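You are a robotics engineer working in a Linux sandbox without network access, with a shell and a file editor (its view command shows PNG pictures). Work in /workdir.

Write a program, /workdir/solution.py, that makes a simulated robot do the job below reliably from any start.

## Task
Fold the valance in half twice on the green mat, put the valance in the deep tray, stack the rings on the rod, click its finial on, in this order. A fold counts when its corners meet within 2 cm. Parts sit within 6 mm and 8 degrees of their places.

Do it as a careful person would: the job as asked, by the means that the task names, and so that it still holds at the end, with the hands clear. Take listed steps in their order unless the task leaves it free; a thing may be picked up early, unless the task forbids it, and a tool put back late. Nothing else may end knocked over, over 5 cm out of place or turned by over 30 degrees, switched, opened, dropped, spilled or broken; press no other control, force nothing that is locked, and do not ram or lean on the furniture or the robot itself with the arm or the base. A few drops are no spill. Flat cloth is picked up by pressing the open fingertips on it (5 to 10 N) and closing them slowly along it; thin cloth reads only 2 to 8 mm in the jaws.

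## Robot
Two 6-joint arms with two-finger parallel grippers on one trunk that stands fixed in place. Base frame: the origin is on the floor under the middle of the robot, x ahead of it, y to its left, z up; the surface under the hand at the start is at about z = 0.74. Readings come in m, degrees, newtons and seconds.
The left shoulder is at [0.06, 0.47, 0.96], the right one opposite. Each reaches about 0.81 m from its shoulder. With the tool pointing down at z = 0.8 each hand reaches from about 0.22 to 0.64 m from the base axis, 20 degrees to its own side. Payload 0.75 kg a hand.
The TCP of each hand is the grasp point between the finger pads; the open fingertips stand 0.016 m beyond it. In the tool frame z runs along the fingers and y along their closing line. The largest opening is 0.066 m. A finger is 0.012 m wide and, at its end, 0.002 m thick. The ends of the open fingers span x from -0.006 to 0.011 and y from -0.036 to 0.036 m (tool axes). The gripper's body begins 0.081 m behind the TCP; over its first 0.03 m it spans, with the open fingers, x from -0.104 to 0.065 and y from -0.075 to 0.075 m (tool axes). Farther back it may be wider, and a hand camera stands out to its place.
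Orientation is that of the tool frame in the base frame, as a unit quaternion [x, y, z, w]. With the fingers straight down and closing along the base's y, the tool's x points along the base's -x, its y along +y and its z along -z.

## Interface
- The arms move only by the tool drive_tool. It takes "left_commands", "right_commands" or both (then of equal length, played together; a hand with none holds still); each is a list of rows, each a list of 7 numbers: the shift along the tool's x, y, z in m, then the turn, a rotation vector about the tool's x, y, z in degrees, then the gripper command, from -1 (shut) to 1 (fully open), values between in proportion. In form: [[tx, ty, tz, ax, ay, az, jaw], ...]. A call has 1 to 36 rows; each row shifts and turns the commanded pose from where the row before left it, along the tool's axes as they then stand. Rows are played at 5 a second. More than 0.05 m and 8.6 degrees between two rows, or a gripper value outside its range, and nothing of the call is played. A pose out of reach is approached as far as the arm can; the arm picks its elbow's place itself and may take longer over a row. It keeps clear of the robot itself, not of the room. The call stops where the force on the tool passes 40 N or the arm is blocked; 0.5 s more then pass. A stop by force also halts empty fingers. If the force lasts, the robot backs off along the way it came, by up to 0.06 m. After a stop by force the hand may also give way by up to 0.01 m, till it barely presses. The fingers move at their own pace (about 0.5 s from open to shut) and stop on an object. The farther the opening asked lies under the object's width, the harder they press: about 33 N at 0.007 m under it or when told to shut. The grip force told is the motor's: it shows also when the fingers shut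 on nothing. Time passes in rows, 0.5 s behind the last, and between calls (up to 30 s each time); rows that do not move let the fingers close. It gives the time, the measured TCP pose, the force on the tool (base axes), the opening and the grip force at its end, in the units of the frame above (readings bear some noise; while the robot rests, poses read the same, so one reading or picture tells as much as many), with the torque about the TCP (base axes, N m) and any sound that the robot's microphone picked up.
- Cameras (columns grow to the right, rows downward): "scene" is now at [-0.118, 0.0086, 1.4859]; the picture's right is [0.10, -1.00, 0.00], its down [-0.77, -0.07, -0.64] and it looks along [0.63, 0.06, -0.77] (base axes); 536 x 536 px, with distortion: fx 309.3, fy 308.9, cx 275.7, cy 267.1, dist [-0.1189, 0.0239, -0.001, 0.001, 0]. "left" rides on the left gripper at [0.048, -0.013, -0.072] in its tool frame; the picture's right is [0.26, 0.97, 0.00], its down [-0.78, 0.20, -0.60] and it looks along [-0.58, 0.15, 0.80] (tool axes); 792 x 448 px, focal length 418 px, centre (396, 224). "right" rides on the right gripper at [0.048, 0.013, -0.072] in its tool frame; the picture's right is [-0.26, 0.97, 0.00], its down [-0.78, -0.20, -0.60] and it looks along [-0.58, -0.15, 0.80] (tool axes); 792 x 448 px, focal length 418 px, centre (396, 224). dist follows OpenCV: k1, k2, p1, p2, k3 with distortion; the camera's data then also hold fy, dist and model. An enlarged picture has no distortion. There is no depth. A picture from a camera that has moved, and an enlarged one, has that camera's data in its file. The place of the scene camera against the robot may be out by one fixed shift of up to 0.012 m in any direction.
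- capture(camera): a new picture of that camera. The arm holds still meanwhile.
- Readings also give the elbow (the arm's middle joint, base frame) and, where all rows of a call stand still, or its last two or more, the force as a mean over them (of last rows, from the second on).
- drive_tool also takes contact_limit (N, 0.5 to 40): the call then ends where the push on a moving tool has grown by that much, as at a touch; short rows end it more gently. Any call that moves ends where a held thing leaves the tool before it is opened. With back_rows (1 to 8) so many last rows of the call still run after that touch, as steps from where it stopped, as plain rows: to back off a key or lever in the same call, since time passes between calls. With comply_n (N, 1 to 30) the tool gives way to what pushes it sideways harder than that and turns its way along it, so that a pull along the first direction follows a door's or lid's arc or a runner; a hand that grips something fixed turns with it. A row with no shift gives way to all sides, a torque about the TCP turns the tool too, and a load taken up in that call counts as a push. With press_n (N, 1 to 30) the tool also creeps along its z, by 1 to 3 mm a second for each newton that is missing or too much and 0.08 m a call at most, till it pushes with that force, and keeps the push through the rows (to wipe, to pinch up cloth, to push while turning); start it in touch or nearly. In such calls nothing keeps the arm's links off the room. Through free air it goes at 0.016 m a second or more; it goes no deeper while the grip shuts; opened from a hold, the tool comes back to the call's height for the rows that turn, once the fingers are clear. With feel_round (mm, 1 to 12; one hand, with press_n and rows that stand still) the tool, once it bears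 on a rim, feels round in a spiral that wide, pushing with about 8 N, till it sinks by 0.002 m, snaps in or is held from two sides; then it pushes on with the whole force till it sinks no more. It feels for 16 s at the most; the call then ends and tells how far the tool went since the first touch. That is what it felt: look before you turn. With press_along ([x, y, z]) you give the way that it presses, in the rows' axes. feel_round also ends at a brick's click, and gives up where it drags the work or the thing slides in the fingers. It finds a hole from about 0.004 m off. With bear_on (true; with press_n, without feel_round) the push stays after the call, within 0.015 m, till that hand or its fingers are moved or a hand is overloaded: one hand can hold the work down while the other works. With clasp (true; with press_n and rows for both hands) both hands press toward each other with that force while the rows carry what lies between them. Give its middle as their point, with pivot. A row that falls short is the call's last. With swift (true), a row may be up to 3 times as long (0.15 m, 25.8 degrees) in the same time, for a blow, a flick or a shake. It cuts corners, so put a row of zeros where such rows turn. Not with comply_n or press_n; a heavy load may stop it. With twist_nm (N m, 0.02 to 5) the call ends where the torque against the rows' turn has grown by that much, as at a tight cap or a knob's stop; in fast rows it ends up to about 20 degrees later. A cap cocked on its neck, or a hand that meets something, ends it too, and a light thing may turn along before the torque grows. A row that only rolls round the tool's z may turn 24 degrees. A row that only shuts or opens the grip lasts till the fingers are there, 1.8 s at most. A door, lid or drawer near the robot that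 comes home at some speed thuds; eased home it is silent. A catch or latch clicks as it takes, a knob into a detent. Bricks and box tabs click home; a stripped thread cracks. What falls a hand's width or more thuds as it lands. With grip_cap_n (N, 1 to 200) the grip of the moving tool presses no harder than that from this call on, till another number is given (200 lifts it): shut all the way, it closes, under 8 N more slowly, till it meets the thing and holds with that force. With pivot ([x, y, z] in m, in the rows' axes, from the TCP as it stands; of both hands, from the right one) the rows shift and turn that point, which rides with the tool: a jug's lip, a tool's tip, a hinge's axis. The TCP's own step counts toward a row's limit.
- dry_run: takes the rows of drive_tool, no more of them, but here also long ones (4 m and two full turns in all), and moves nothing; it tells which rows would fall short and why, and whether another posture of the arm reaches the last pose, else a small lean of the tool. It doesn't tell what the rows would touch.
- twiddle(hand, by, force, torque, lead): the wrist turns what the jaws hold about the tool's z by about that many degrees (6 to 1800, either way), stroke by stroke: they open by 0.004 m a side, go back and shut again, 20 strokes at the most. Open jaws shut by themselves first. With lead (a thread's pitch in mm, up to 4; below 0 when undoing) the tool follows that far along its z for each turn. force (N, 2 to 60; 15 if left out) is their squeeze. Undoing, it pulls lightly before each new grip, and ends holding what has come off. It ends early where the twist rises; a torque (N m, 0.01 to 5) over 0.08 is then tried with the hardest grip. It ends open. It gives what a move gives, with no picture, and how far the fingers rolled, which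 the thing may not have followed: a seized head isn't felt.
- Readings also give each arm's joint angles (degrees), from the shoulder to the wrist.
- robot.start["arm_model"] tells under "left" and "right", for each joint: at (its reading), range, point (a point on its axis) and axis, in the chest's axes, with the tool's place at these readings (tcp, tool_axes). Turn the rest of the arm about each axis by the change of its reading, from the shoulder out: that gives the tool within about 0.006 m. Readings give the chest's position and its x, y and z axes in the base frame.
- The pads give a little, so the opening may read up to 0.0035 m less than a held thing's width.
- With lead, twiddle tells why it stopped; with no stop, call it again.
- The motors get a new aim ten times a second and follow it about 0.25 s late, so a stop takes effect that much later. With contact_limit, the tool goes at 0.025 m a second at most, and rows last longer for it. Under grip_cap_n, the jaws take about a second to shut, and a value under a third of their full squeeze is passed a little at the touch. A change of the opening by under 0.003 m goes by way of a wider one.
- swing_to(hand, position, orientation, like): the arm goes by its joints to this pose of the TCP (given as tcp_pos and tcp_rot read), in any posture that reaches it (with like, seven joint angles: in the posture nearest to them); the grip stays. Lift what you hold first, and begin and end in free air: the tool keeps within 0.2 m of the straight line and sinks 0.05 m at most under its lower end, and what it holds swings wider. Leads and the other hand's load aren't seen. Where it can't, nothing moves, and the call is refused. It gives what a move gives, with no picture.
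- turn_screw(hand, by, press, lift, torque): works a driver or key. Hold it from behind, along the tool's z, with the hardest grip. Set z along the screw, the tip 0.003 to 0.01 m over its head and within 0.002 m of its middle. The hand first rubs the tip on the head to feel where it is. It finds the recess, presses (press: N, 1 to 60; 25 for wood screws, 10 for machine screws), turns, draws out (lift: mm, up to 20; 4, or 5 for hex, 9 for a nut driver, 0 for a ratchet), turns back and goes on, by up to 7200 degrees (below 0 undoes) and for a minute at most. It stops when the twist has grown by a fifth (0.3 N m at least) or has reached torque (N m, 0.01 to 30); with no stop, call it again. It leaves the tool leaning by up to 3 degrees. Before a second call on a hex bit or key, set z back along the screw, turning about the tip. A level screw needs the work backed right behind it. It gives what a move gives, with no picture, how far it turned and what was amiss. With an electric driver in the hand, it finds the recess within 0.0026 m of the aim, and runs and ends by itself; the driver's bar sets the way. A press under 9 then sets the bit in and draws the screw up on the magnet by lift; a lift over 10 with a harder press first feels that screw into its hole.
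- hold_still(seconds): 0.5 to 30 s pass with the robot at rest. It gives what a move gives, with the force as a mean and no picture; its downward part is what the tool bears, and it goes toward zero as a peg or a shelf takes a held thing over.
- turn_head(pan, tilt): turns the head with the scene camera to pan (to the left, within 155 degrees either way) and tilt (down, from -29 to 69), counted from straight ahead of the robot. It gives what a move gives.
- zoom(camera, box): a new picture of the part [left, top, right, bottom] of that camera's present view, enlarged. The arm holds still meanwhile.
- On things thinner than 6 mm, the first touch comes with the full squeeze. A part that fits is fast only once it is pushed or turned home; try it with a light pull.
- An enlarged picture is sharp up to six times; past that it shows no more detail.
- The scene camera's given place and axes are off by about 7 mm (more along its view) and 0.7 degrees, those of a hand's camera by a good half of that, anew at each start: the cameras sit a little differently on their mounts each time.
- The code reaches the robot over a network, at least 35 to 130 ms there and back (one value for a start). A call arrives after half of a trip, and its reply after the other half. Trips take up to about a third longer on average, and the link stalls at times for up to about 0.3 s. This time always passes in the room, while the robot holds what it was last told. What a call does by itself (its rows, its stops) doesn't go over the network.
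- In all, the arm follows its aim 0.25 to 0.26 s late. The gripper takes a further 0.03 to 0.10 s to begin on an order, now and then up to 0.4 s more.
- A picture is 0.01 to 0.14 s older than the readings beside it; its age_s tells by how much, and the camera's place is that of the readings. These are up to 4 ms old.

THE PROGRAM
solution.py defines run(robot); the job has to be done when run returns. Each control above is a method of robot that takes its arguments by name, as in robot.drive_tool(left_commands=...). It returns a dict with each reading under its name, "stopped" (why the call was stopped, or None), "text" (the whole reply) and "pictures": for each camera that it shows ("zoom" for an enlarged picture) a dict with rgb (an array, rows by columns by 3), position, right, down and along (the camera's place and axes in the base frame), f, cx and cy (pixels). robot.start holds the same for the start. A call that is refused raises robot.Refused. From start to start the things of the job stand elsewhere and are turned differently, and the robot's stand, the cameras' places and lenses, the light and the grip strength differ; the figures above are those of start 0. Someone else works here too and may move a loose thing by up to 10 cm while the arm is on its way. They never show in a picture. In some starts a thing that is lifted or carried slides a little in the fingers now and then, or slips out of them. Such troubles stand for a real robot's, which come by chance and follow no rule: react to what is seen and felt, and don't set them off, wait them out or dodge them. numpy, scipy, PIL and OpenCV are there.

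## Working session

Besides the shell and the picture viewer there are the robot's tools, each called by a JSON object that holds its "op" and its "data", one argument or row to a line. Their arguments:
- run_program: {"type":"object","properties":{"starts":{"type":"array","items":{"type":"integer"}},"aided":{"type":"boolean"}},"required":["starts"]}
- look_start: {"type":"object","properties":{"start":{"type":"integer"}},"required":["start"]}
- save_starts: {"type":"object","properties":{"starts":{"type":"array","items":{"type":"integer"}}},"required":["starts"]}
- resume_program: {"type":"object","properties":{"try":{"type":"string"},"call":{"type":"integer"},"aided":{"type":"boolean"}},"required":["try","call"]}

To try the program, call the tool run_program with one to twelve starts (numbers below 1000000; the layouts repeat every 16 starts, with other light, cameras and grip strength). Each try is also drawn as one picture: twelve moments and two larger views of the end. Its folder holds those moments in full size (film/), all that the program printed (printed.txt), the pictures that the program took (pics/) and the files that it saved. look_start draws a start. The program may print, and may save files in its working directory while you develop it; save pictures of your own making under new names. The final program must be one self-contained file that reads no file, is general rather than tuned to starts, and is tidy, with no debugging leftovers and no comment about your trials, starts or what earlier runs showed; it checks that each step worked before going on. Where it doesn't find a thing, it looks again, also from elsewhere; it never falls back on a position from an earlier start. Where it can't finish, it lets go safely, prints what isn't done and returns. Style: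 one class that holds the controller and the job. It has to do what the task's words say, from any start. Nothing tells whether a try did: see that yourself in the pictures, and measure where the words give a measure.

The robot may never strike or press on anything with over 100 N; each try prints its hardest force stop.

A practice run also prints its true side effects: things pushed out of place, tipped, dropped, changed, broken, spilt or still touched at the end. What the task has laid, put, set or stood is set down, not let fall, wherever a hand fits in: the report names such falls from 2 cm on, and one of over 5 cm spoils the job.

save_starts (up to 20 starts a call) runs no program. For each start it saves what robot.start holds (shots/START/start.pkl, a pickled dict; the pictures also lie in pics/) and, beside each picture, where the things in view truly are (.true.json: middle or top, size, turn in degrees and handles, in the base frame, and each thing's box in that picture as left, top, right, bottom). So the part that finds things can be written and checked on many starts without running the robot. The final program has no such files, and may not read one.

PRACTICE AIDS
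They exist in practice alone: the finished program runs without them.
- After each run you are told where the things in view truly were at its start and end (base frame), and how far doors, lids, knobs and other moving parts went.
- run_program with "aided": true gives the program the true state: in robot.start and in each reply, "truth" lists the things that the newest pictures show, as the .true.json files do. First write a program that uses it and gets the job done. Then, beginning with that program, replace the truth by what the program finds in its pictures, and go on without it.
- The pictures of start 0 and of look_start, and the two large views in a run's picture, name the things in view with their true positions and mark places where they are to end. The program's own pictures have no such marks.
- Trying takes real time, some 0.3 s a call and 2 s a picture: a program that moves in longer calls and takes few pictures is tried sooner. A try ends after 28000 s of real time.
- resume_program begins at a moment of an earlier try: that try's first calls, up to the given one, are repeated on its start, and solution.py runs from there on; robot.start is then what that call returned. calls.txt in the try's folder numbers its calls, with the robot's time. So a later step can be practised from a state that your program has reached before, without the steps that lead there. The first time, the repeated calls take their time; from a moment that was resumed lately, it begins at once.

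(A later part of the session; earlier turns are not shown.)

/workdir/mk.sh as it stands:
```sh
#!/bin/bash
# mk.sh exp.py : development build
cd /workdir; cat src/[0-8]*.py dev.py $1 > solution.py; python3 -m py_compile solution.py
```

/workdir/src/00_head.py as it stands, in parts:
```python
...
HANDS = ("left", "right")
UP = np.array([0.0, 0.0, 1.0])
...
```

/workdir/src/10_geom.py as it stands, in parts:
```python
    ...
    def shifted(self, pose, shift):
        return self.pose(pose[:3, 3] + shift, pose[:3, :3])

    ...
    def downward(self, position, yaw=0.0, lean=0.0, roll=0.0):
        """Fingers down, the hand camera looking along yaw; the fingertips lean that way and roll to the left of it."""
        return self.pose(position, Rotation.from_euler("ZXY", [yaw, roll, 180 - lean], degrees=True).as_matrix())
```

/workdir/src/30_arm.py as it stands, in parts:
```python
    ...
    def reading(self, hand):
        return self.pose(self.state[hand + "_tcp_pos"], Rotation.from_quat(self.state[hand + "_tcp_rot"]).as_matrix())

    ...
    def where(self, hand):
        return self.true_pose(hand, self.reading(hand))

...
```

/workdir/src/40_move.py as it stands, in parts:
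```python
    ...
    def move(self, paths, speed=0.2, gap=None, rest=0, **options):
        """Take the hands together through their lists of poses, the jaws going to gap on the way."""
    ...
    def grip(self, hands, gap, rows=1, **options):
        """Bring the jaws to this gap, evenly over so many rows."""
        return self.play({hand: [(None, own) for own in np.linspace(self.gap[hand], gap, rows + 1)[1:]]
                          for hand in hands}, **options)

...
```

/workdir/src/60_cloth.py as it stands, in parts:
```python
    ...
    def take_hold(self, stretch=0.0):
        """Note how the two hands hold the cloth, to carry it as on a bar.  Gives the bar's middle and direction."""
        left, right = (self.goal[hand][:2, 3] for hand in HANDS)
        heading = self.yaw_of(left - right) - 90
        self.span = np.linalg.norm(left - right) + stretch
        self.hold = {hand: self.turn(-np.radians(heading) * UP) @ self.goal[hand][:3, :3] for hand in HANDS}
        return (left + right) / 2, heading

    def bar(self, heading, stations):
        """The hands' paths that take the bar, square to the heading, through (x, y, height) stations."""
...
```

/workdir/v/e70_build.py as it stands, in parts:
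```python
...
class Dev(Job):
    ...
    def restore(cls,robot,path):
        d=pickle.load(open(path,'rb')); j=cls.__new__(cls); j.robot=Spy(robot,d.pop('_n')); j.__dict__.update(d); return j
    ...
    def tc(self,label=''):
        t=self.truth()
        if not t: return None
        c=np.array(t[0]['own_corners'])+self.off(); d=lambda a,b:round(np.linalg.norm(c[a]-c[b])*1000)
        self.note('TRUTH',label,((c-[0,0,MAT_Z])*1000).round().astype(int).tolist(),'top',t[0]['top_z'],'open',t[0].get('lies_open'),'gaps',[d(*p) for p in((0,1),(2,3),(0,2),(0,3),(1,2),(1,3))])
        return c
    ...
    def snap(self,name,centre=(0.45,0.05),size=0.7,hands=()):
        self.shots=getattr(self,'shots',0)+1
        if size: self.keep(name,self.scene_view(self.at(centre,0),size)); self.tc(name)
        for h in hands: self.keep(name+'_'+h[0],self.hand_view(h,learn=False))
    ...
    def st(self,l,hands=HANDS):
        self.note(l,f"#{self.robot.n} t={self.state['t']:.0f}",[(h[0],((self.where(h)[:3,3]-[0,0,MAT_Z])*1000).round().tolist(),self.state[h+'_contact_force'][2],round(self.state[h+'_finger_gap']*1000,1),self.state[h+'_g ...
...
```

View /workdir/v/t.png

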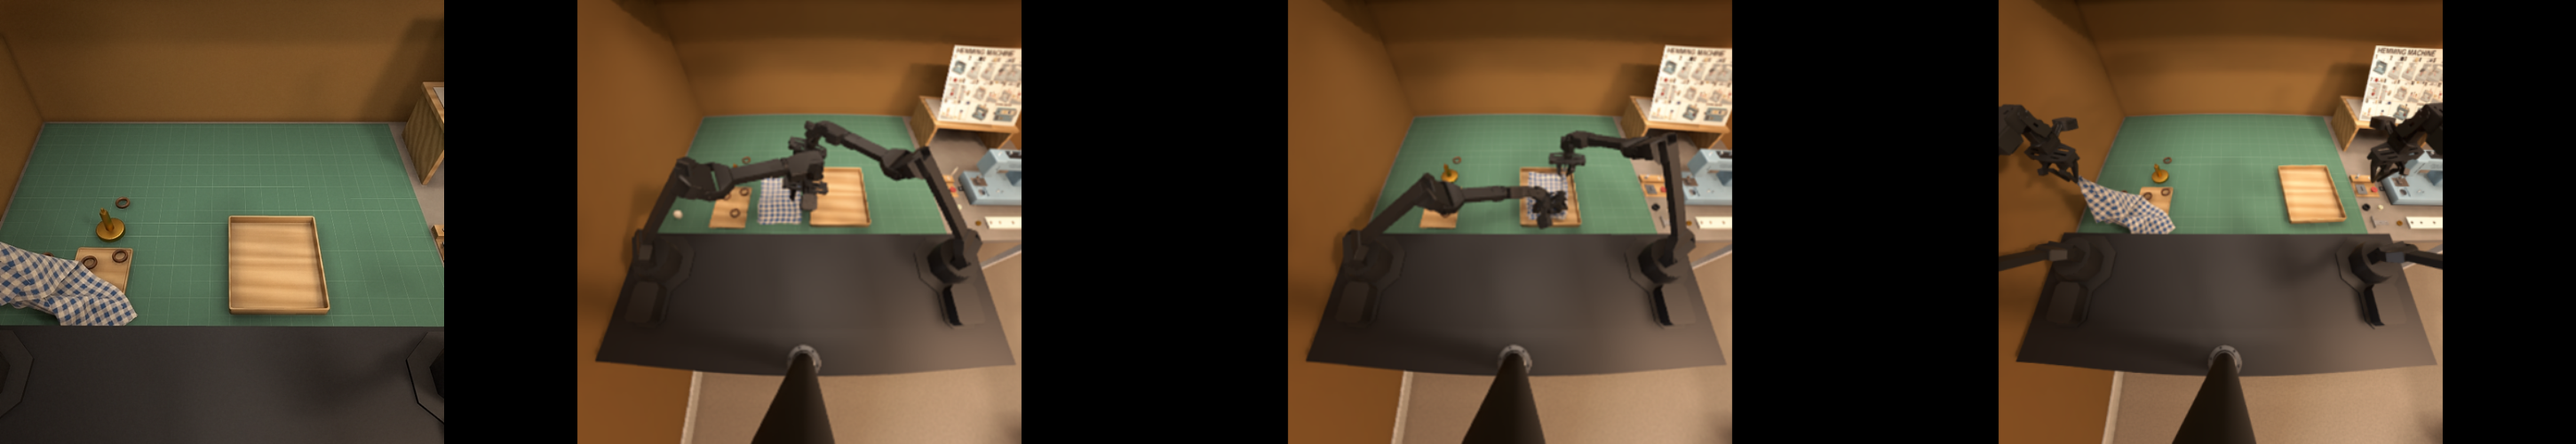

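```bash
cd /workdir && cat > e72.py <<'E'
class T(Dev):
    def shot(self,l):
        self.snap(l,size=0,hands=['left']); self.st(l); self.tc(l)
def run(robot):
    j=T.restore(robot,'/workdir/runs/129_start465/ck_dressed2.pkl'); j.state=robot.start
    for h in HANDS:
        j.command[h]=j.reading(h); j.goal[h]=j.where(h); j.gap[h]=0.0
    j.take_hold(); j.hold={hand: j.downward(UP, own)[:3, :3] for hand, own in zip(HANDS, (90, -90))}
    x,y=0.3976,-0.1479
    j.shot('held')
    j.grip(HANDS,0.024,2); j.shot('open')
    for h in (0.04,0.07):
        j.move(j.bar(87,[(x+0.008,y-0.076,h)]),speed=0.1); j.shot('up')
    j.grip(HANDS,0.06,2); j.shot('wide')
    j.move(j.bar(87,[(x+0.008,y-0.076,0.12)]),speed=0.1); j.shot('up')
E
./mk.sh e72.py
```

```text
(no output)
```

{"op": "resume_program", "data": {
  "try": "129_start465",
  "call": 106,
  "aided": true
}}

```text
start 465: the program ran to its end; ended at 197 s after 11 calls; force stops 0; side effects: none; picture: runs/130_start465/film.png
truly, at the start (base frame, m): valance middle [0.434, 0.012, 0.746], its own corners [[0.379, -0.011, 0.742], [0.331, -0.234, 0.745], [0.425, 0.038, 0.754], [0.553, 0.255, 0.742]], 60% lying open; green mat top [0.612, 0.019, 0.74], turned -90.0 degrees; order tray top [0.424, -0.367, 0.745], turned -87.0 degrees; curtain ring rod middle [0.518, 0.31, 0.785], turned -88.0 degrees; curtain ring middle [0.314, 0.292, 0.75], turned 15.0 degrees; curtain ring middle [0.425, 0.269, 0.75], turned -77.0 degrees; curtain ring middle [0.402, 0.348, 0.75], turned -133.0 degrees; curtain ring middle [0.417, 0.468, 0.745], turned -103.0 degrees; curtain ring middle [0.626, 0.294, 0.745], turned 119.0 degrees; ball finial middle [0.306, 0.545, 0.755], turned 1.0 degrees;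 curtain ring tray middle [0.35, 0.316, 0.744], turned -91.0 degrees; deep tray middle [0.424, -0.367, 0.755], turned -87.0 degrees
truly, at the end (base frame, m): valance middle [0.406, -0.141, 0.749], its own corners [[0.287, -0.056, 0.746], [0.296, -0.054, 0.75], [0.298, -0.047, 0.75], [0.296, -0.066, 0.754]], 27% lying open; green mat top [0.612, 0.019, 0.74], turned -90.0 degrees; curtain ring rod middle [0.518, 0.31, 0.785], turned -88.0 degrees; curtain ring middle [0.314, 0.292, 0.75], turned 15.0 degrees; curtain ring middle [0.626, 0.294, 0.745], turned 119.0 degrees; ball finial middle [0.306, 0.545, 0.755], turned 1.0 degrees; deep tray middle [0.402, -0.141, 0.755], turned -90.0 degrees; thread guide post middle [0.51, -0.62, 0.766], turned -90.0 degrees; bobbin cover middle [0.445, -0.625, 0.758], turned -90.0 degrees; bobbin case middle [0.35, -0.62, 0.747], turned -90.0 degrees
```

```bash
cd /workdir && cp v/final_b.py solution.py; cut -c1-220 runs/130*/log.txt; cat runs/130*/printed.txt | tail -5; python3 - <<'E'
import cv2,glob,numpy as np
fs=sorted(glob.glob('runs/130*/s*_l.png')); print(fs)
ims=[cv2.imread(f) for f in fs]
cv2.imwrite('v/t.png',np.vstack([np.hstack(ims[i:i+2]) for i in range(0,6,2)]))
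E
```

```text
held #87 t=187 [('l', [316.0, -211.0, 21.0], 2.6, 8.7, 18.4), ('r', [498.0, -219.0, 19.0], -0.5, 4.7, 13.3)]
TRUTH held [[283, -61, 6], [292, -59, 11], [294, -52, 10], [292, -73, 15]] top 0.78 open 0.24 gaps [10, 22, 15, 17, 7, 15]
open #89 t=191 [('l', [316.0, -214.0, 23.0], 1.3, 24.2, 0.1), ('r', [498.0, -223.0, 19.0], -0.9, 24.2, 0.0)]
TRUTH open [[282, -63, 6], [291, -61, 10], [293, -54, 10], [291, -74, 14]] top 0.77 open 0.26 gaps [10, 20, 15, 16, 7, 14]
up #91 t=192 [('l', [315.0, -224.0, 51.0], -1.4, 24.2, 0.0), ('r', [503.0, -230.0, 54.0], -0.5, 24.2, 0.1)]
TRUTH up [[282, -63, 6], [291, -61, 10], [293, -54, 10], [291, -73, 14]] top 0.766 open 0.27 gaps [10, 20, 15, 16, 7, 13]
up #93 t=194 [('l', [315.0, -226.0, 83.0], -0.4, 24.2, 0.0), ('r', [502.0, -229.0, 86.0], -1.5, 24.2, 0.1)]
TRUTH up [[282, -63, 6], [291, -61, 10], [293, -54, 10], [291, -73, 14]] top 0.766 open 0.27 gaps [10, 20, 15, 16, 7, 13]
wide #95 t=195 [('l', [315.0, -226.0, 85.0], -0.5, 60.1, 0.0), ('r', [502.0, -229.0, 86.0], -0.6, 60.5, 0.0)]
TRUTH wide [[282, -63, 6], [291, -61, 10], [293, -54, 10], [291, -73, 14]] top 0.766 open 0.27 gaps [10, 20, 15, 16, 7, 13]
up #97 t=197 [('l', [316.0, -225.0, 133.0], -1.7, 60.1, 0.0), ('r', [502.0, -229.0, 137.0], -1.5, 60.5, 0.1)]
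TRUTH up [[282, -63, 6], [291, -61, 10], [293, -54, 10], [291, -73, 14]] top 0.766 open 0.27 gaps [10, 20, 15, 16, 7, 13]
['runs/130_start465/s10_held_l.png', 'runs/130_start465/s11_open_l.png', 'runs/130_start465/s12_up_l.png', 'runs/130_start465/s13_up_l.png', 'runs/130_start465/s14_wide_l.png', 'runs/130_start465/s15_up_l.png']
```

View /workdir/v/t.png

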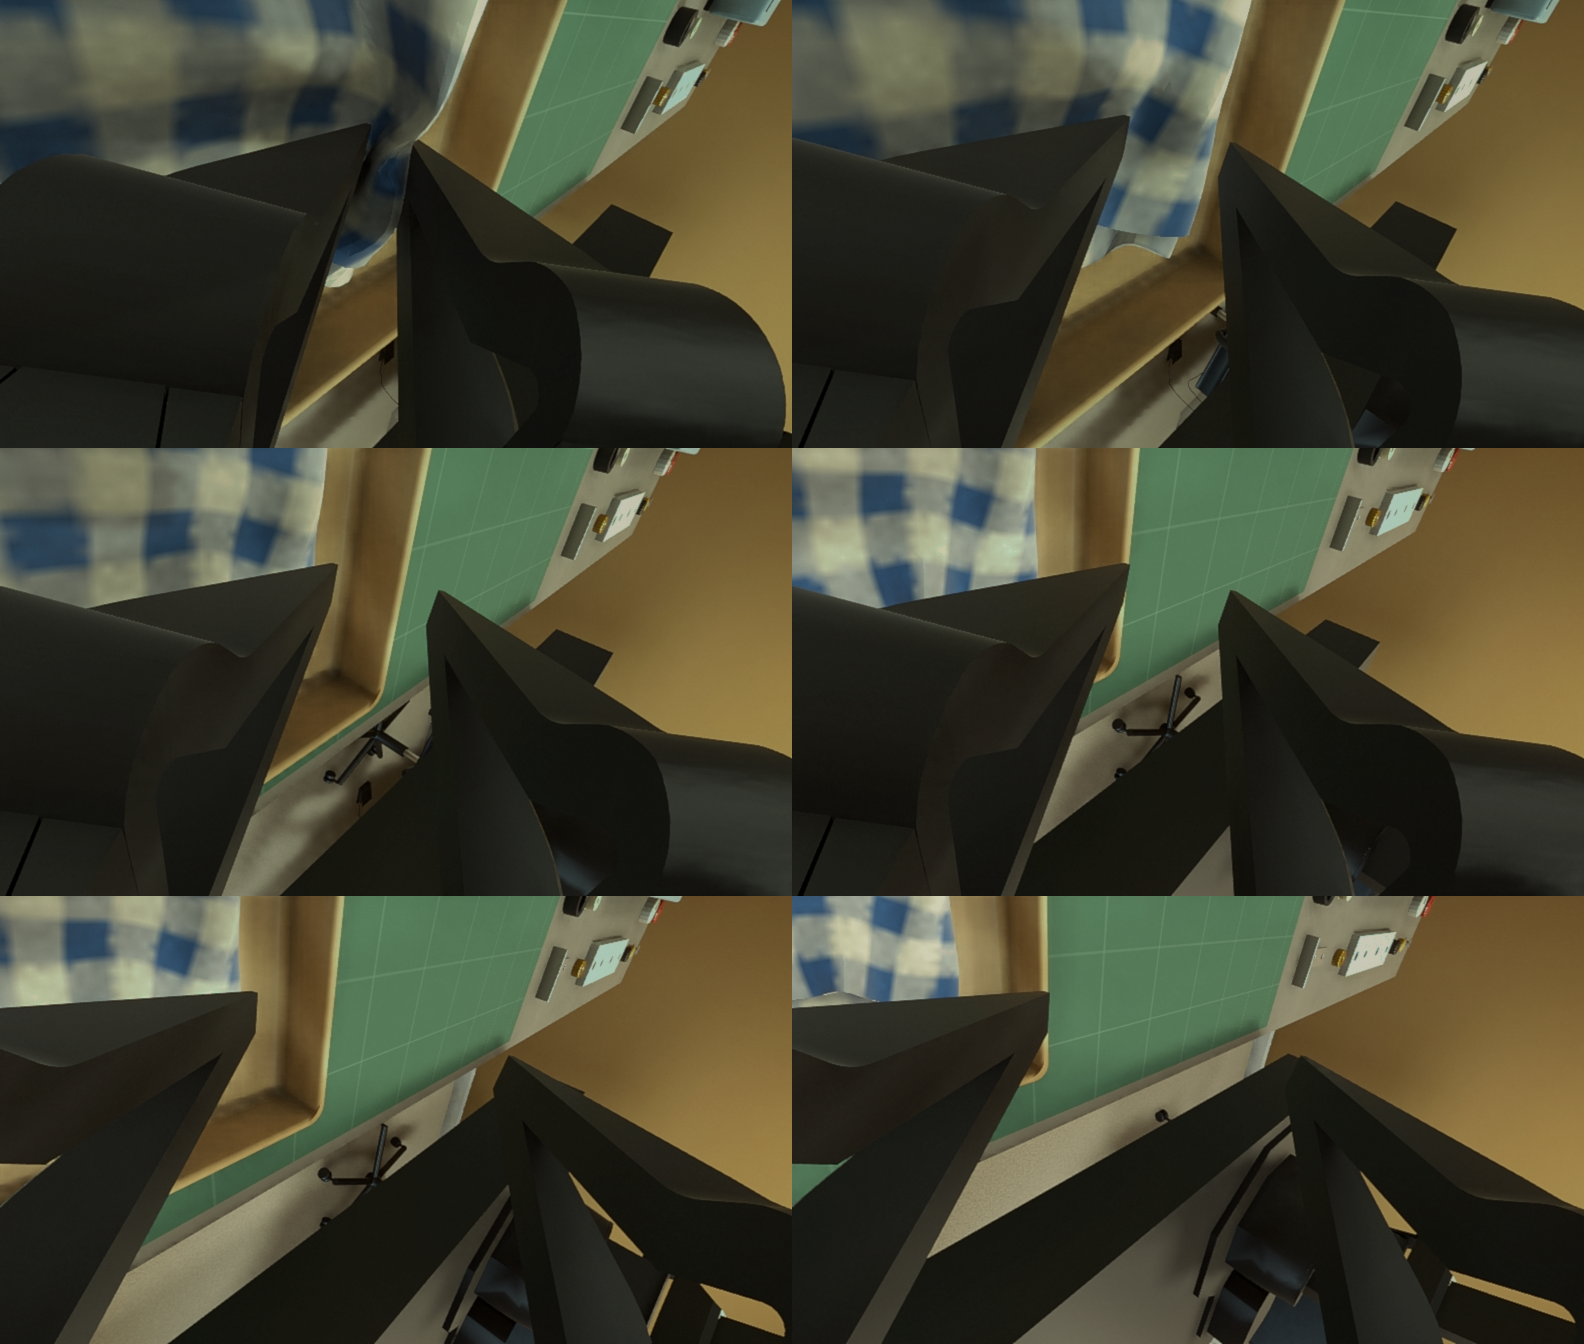

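```bash
cd /workdir && cat > e73.py <<'E'
class T(Dev):
    def shot(self,l):
        self.snap(l,size=0,hands=['left']); self.st(l); self.tc(l)
def run(robot):
    j=T.restore(robot,'/workdir/runs/129_start465/ck_dressed2.pkl'); j.state=robot.start
    for h in HANDS:
        j.command[h]=j.reading(h); j.goal[h]=j.where(h); j.gap[h]=0.024
    j.shot('start'); j.snap('scene',(0.4,-0.15),0.5)
    j.move({h:j.shifted(j.goal[h],0.03*UP) for h in HANDS}); j.shot('up')
    j.grip(HANDS,0.06,2); j.shot('wide')
    j.move({h:j.shifted(j.goal[h],0.03*UP) for h in HANDS}); j.shot('up')
E
./mk.sh e73.py; grep -vE "^CHECKPOINT|^corners" runs/129_start469/log.txt | cut -c1-170 | sed -n 1,60p; grep -n "note('top'" -B1 -A1 src/60_cloth.py
```

```text
lane 0.035 0.25
TRUTH open [[388, -6, 2], [340, -229, 5], [434, 43, 14], [562, 260, 2]] top 0.766 open 0.6 gaps [228, 252, 68, 318, 288, 537]
STOP #27 t=27 l n=6 at [463.4   7.8   2.7] err [0. 0. 0.] [0. 0. 0.] F [0.5, 0.3, 1.6] gap 2.7 1.3  stopped in row 6 (left hand): the held thing left the tool; the comman
STOP #27 t=27 r n=6 at [ 363.3 -196.9    0.9] err [0. 0. 0.] [0. 0. 0.] F [0.1, -0.5, 5.8] gap 3.5 1.0  stopped in row 6 (left hand): the held thing left the tool; the co
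pinched #29 t=31 [('l', [464.0, 7.0, 4.0], 0.7, 2.0, 9.4), ('r', [363.0, -197.0, 1.0], 1.3, 2.7, 9.1)]
TRUTH open [[265, -132, 2], [742, -131, 5], [661, 201, 5], [287, 216, 4]] top 0.768 open 0.92 gaps [477, 374, 517, 349, 342, 572]
pinched #45 t=63 [('l', [524.0, 195.0, 0.0], 6.4, 2.7, 9.2), ('r', [506.0, -119.0, 1.0], 3.9, 2.7, 12.4)]
TRUTH f1 [[272, -152, 3], [274, -140, 1], [275, 214, 1], [271, 199, 8]] top 0.755 open 0.51 gaps [12, 17, 366, 351, 354, 339]
TRUTH f1 [[272, -152, 3], [274, -140, 1], [275, 214, 1], [271, 199, 8]] top 0.755 open 0.51 gaps [12, 17, 366, 351, 354, 339]
top 1 [-2. 14.] [ 1.2 -0. ] [ 1.2 -1. ] [15.7  1.   2.5] False 0
TRUTH f1 [[271, -148, 4], [273, -138, 1], [277, 217, 1], [275, 203, 6]] top 0.753 open 0.52 gaps [11, 15, 365, 351, 355, 341]
top 1 [-1. 11.] [ 1. -1.] [ 0. -1.] [12.5  1.   2.5] False 0
TRUTH f1 [[268, -144, 4], [271, -133, 1], [281, 221, 1], [279, 207, 6]] top 0.753 open 0.52 gaps [12, 15, 365, 351, 354, 340]
top 1 [-1. 12.] [ 1.  -0.9] [-0.  -0.9] [13.4  1.   3.5] False 1
TRUTH f1 [[268, -144, 4], [271, -133, 1], [281, 221, 1], [279, 208, 6]] top 0.754 open 0.52 gaps [12, 14, 365, 352, 354, 341]
top 1 [-0. 12.] [ 1.  -0.9] [-0.  -0.9] [13.4  1.   2. ] False 2
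bare 0.012
STOP #79 t=119 r n=6 at [264.2  46.7   0.8] err [0. 0. 0.] [0. 0. 0.] F [-0.6, 0.0, 3.1] gap 3.5 0.2  stopped in row 6 (right hand): the held thing left the tool; the com
STOP #79 t=119 l n=6 at [487.1  30.5   2.1] err [0. 0. 0.] [0. 0. 0.] F [0.8, 0.1, 3.7] gap 2.7 1.2  stopped in row 6 (right hand): the held thing left the tool; the comm
pinched #81 t=122 [('r', [264.0, 47.0, 1.0], 0.7, 2.3, 9.8), ('l', [487.0, 31.0, 3.0], 0.1, 2.3, 9.8)]
TRUTH f2 [[284, 194, 1], [275, 182, 4], [271, 184, 6], [277, 169, 10]] top 0.769 open 0.26 gaps [15, 17, 17, 27, 5, 14]
TRUTH f2 [[284, 194, 1], [275, 182, 4], [271, 184, 6], [277, 169, 10]] top 0.769 open 0.26 gaps [15, 17, 17, 27, 5, 14]
top 2 [ 6.2 22.7] [1.  9.4] [10.8 -0.8] [24.9 14.2  6. ] False 0
TRUTH f2 [[286, 200, 1], [277, 188, 4], [273, 194, 7], [279, 181, 10]] top 0.768 open 0.26 gaps [15, 15, 16, 22, 8, 9]
top 2 [ 5.  17.7] [1.  3.7] [ 9.8 -0.7] [20.3  9.8  6. ] False 0
TRUTH f2 [[289, 206, 1], [279, 194, 5], [276, 202, 7], [281, 188, 10]] top 0.768 open 0.26 gaps [16, 15, 15, 22, 9, 8]
top 2 [ 3.9 16.8] [1.  2.3] [ 8.8 -0.4] [19.2  8.2  6. ] False 0
TRUTH f2 [[289, 206, 1], [279, 194, 5], [277, 203, 6], [282, 190, 10]] top 0.769 open 0.26 gaps [16, 14, 13, 20, 9, 7]
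top 2 [ 4.8 14.7] [1.  2.3] [ 8.8 -0.4] [17.1  8.2  6. ] False 0
TRUTH f2 [[289, 206, 1], [279, 195, 5], [277, 203, 6], [282, 190, 10]] top 0.769 open 0.26 gaps [15, 14, 13, 20, 8, 8]
top 2 [ 4.8 14.7] [1.  1.4] [ 8.8 -0.3] [17.   8.   4.5] False 1
TRUTH f2 [[291, 214, 1], [281, 202, 5], [279, 211, 7], [283, 198, 11]] top 0.769 open 0.26 gaps [16, 14, 14, 20, 9, 7]
top 2 [ 3.8 14.8] [1.  2.1] [ 9.6 -1. ] [18.2  9.2  5.5] False 2
TRUTH f2 [[292, 216, 1], [282, 205, 5], [281, 215, 7], [284, 201, 10]] top 0.769 open 0.26 gaps [15, 15, 13, 19, 10, 7]
top 2 [ 3.8 13.8] [1.  0.7] [-0.1  0.6] [15.4  1.1  5.5] False 2
TRUTH f2 [[292, 216, 1], [282, 205, 5], [281, 215, 7], [284, 201, 10]] top 0.769 open 0.26 gaps [15, 15, 13, 19, 10, 7]
wall #139 t=209 [('r', [441.0, -261.0, 18.0], 6.3, 4.7, 28.2)]
tray [ 457.8 -376. ] 7.5 [ 393.6 -129.4] 0.0
STOP #148 t=230 l n=7 at [292.9  60.4   7.5] err [ 1.1 -2.6  6.1] [-0.7 -0.6 -0.3] F [-0.6, 0.3, 2.6] gap 7.0 4.3  stopped in row 7 (left hand): the held thing left the t
STOP #148 t=230 r n=7 at [479.5  35.9   5.6] err [2.6 0.2 3.7] [ 0.4 -0.2 -0.2] F [-0.7, -1.5, 3.7] gap 5.9 0.0  stopped in row 7 (left hand): the held thing left the too
scooped #150 t=233 [('l', [294.0, 57.0, 10.0], 0.5, 5.5, 13.0), ('r', [481.0, 37.0, 8.0], 0.4, 2.0, 11.5)]
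TRUTH in [[268, -44, 6], [264, -65, 12], [276, -51, 12], [284, -70, 17]] top 0.774 open 0.27 gaps [22, 21, 12, 32, 18, 21]
TRUTH in [[268, -44, 6], [264, -65, 12], [276, -51, 12], [284, -70, 17]] top 0.774 open 0.27 gaps [22, 21, 12, 32, 18, 21]
top 2 [16.4 25.1] [ 1.  19.2] [ 2.  -0.7] [30.4 19.9  6. ] False 0
TRUTH in [[268, -44, 6], [264, -64, 12], [276, -50, 12], [282, -68, 17]] top 0.774 open 0.26 gaps [21, 20, 12, 30, 18, 19]
top 2 [14.3 23.2] [ 1.  19.1] [ 2.  -0.8] [27.9 19.9  6. ] False 0
TRUTH in [[268, -44, 6], [264, -64, 12], [276, -50, 12], [281, -68, 16]] top 0.774 open 0.27 gaps [21, 19, 12, 29, 18, 18]
top 2 [13.3 24.3] [ 1.  19.2] [ 1.9 -0.7] [28.4 19.9  4.5] False 1
TRUTH in [[268, -44, 6], [264, -64, 12], [276, -50, 11], [278, -64, 16]] top 0.778 open 0.26 gaps [21, 15, 11, 24, 18, 15]
top 2 [10.1 19.4] [ 1.  19.2] [ 2.  -0.6] [22.8 19.9  4.5] False 1
TRUTH in [[268, -44, 6], [263, -62, 12], [275, -48, 12], [276, -63, 16]] top 0.778 open 0.26 gaps [20, 16, 10, 23, 18, 14]
top 2 [10.  18.4] [ 1.1 17.8] [4. 0.] [20.6 18.   4.5] False 1
TRUTH in [[268, -43, 6], [263, -61, 12], [274, -47, 12], [275, -62, 16]] top 0.777 open 0.26 gaps [20, 16, 9, 23, 18, 13]
top 2 [ 9.  17.5] [ 1.1 17.2] [ 3.  -0.6] [20.3 17.9  3. ] False 2
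TRUTH in [[268, -42, 6], [263, -60, 12], [274, -46, 12], [277, -59, 17]] top 0.776 open 0.26 gaps [20, 14, 9, 22, 18, 15]
top 2 [11.9 16.3] [ 1.1 17.5] [ 3.5 -0.4] [20.  18.1  1.5] False 3
TRUTH in [[268, -41, 6], [263, -59, 12], [275, -45, 11], [277, -58, 17]] top 0.776 open 0.26 gaps [20, 14, 9, 22, 18, 15]
top 2 [11.9 16.3] [ 1.1 17.6] [ 4.4 -0.3] [19.6 18.2  0. ] False 4
wall #212 t=329 [('r', [392.0, -14.0, 14.0], 2.3, 4.7, 28.4)]
tray [ 393.6 -129.2] 0.0 [ 460.1 -379.8] 7.0
182-                done = loose < 0.015 + 0.0004 * strokes or length < 0.004
183:            self.note('top', folds, top * 1000, nearest * 1000, leftmost * 1000, np.array([loose, np.linalg.norm(nearest - leftmost), touch]) * 1000, False, stalls)
184-            if done or strokes == 7:
```

{"op": "resume_program", "data": {
  "try": "129_start465",
  "call": 108,
  "aided": true
}}

```text
start 465: the program ran to its end; ended at 197 s after 8 calls; force stops 0; side effects: cafe curtain is still touched; picture: runs/131_start465/film.png
truly, at the start (base frame, m): valance middle [0.434, 0.012, 0.746], its own corners [[0.379, -0.011, 0.742], [0.331, -0.234, 0.745], [0.425, 0.038, 0.754], [0.553, 0.255, 0.742]], 60% lying open; green mat top [0.612, 0.019, 0.74], turned -90.0 degrees; order tray top [0.424, -0.367, 0.745], turned -87.0 degrees; curtain ring rod middle [0.518, 0.31, 0.785], turned -88.0 degrees; curtain ring middle [0.314, 0.292, 0.75], turned 15.0 degrees; curtain ring middle [0.425, 0.269, 0.75], turned -77.0 degrees; curtain ring middle [0.402, 0.348, 0.75], turned -133.0 degrees; curtain ring middle [0.417, 0.468, 0.745], turned -103.0 degrees; curtain ring middle [0.626, 0.294, 0.745], turned 119.0 degrees; ball finial middle [0.306, 0.545, 0.755],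 turned 1.0 degrees; curtain ring tray middle [0.35, 0.316, 0.744], turned -91.0 degrees; deep tray middle [0.424, -0.367, 0.755], turned -87.0 degrees
truly, at the end (base frame, m): valance middle [0.366, -0.176, 0.798], its own corners [[0.265, -0.176, 0.746], [0.268, -0.154, 0.748], [0.263, -0.142, 0.746], [0.272, -0.173, 0.777]], 16% lying open; green mat top [0.612, 0.019, 0.74], turned -90.0 degrees; curtain ring rod middle [0.518, 0.31, 0.785], turned -88.0 degrees; curtain ring middle [0.314, 0.292, 0.75], turned 15.0 degrees; curtain ring middle [0.425, 0.269, 0.75], turned -77.0 degrees; curtain ring middle [0.626, 0.294, 0.745], turned 119.0 degrees; ball finial middle [0.306, 0.545, 0.755], turned 1.0 degrees; deep tray middle [0.402, -0.141, 0.755], turned -90.0 degrees; thread guide post middle [0.51, -0.62, 0.766], turned -90.0 degrees; bobbin cover middle [0.445, -0.625, 0.758], turned -90.0 degrees
```

```bash
cd /workdir && cp v/final_b.py solution.py; cut -c1-220 runs/131*/log.txt; cat runs/131*/printed.txt | tail -5; python3 - <<'E'
import cv2,glob,numpy as np
fs=sorted(glob.glob('runs/131*/s*_l.png')); print(fs)
ims=[cv2.imread(f) for f in fs]
cv2.imwrite('v/t.png',np.vstack([np.hstack(ims[i:i+2]) for i in range(0,4,2)]))
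E
```

```text
start #87 t=193 [('l', [314.0, -218.0, 98.0], -1.0, 24.2, 0.5), ('r', [500.0, -227.0, 102.0], -1.8, 24.2, 0.0)]
TRUTH start [[275, -68, 6], [284, -66, 10], [287, -58, 10], [279, -93, 16]] top 0.84 open 0.24 gaps [10, 36, 16, 27, 9, 28]
TRUTH scene [[275, -68, 6], [284, -66, 10], [287, -58, 10], [279, -93, 16]] top 0.84 open 0.24 gaps [10, 36, 16, 27, 9, 28]
up #90 t=195 [('l', [316.0, -222.0, 144.0], -1.6, 24.2, 0.3), ('r', [503.0, -225.0, 147.0], -1.5, 24.2, 0.0)]
TRUTH up [[253, -110, 8], [258, -108, 11], [259, -99, 9], [256, -131, 33]] top 0.887 open 0.2 gaps [6, 40, 13, 33, 9, 32]
wide #92 t=196 [('l', [315.0, -223.0, 147.0], -0.7, 60.1, 0.1), ('r', [503.0, -225.0, 149.0], -0.5, 60.1, 0.1)]
TRUTH wide [[253, -110, 7], [257, -105, 11], [259, -96, 10], [253, -133, 21]] top 0.875 open 0.2 gaps [8, 39, 16, 27, 9, 30]
up #94 t=197 [('l', [315.0, -223.0, 194.0], -1.3, 60.1, 0.2), ('r', [503.0, -226.0, 170.0], -0.2, 60.1, 0.1)]
TRUTH up [[260, -183, 6], [263, -161, 8], [258, -149, 6], [268, -181, 36]] top 0.923 open 0.16 gaps [22, 45, 34, 31, 13, 35]
['runs/131_start465/s10_start_l.png', 'runs/131_start465/s12_up_l.png', 'runs/131_start465/s13_wide_l.png', 'runs/131_start465/s14_up_l.png']
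```

View /workdir/v/t.png

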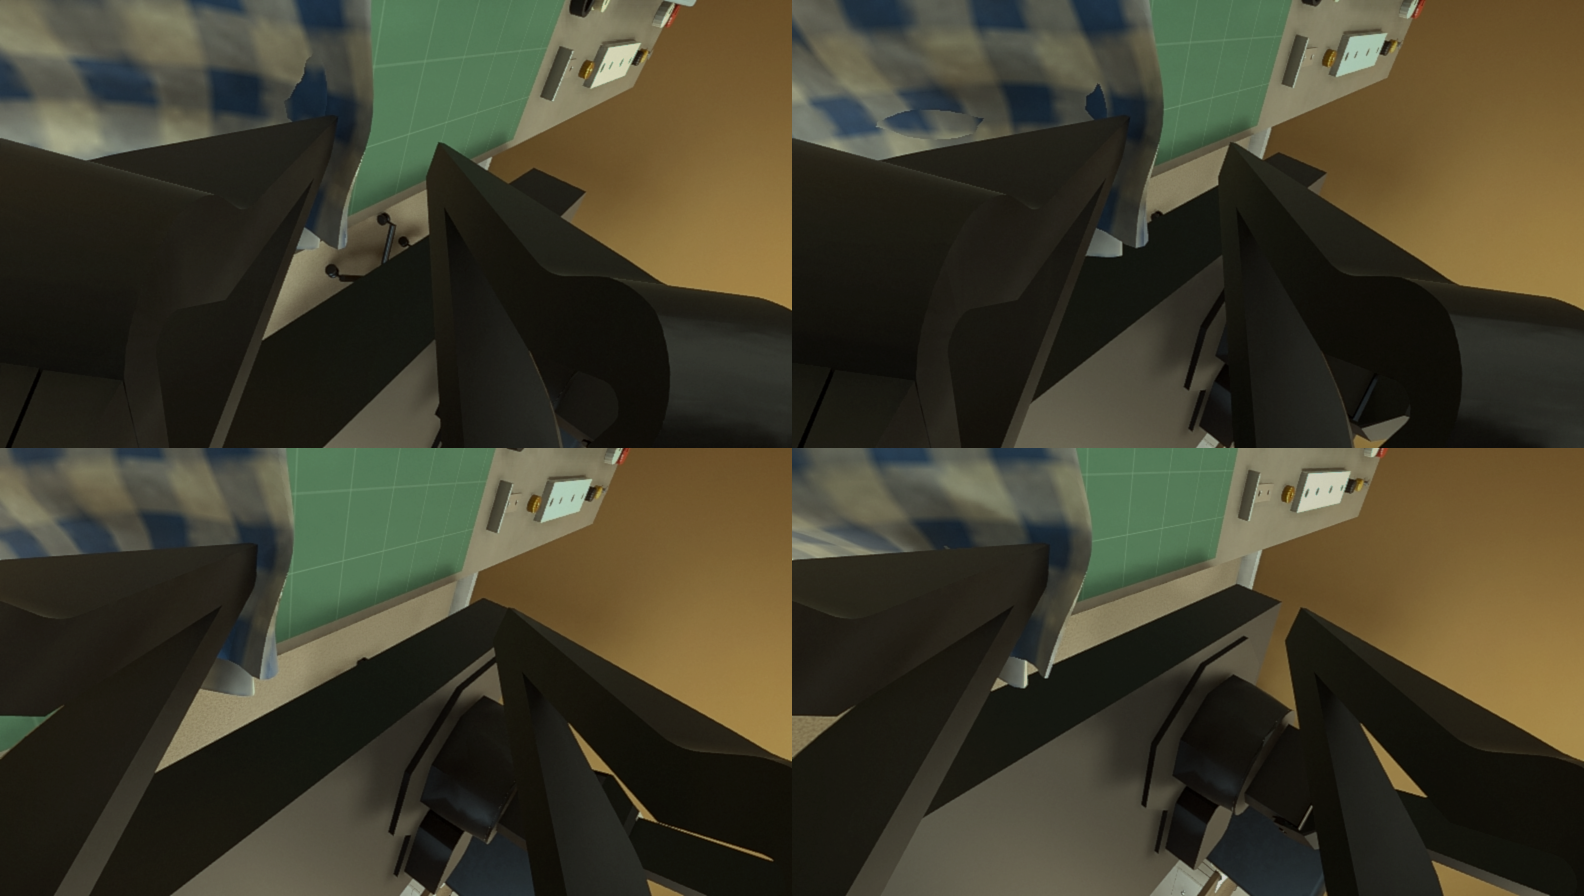

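```bash
cd /workdir && cmp solution.py v/final_b.py && echo same && diff -r v/src_b src; wc -l src/*
```

```text
same
diff -r v/src_b/55_find.py src/55_find.py
48c48
<         for folds, (size, slack) in enumerate(((VALANCE, 0.075), (FOLDED[1] + 0.005, 0.025), (FOLDED[2] + 0.006, 0.025))):
---
>         for folds, (size, slack) in enumerate(((VALANCE, 0.075), (FOLDED[1] + 0.005, 0.025), (FOLDED[2] + 0.006, 0.04))):
diff -r v/src_b/60_cloth.py src/60_cloth.py
195a196
>         far = far - 0.002 * self.left_of(ahead) - 0.024 * ahead                        # clear of the crease's bulge
197c198
<                     "left": self.across("left", far - 0.018 * ahead, self.left_of(ahead), -PRESS)},
---
>                     "left": self.across("left", far, self.left_of(ahead), -PRESS)},
   80 src/00_head.py
   55 src/10_geom.py
  117 src/20_cam.py
   91 src/30_arm.py
  145 src/40_move.py
   66 src/50_look.py
  117 src/53_locate.py
  147 src/55_find.py
  305 src/60_cloth.py
  299 src/70_rings.py
   37 src/80_job.py
 1459 total
```

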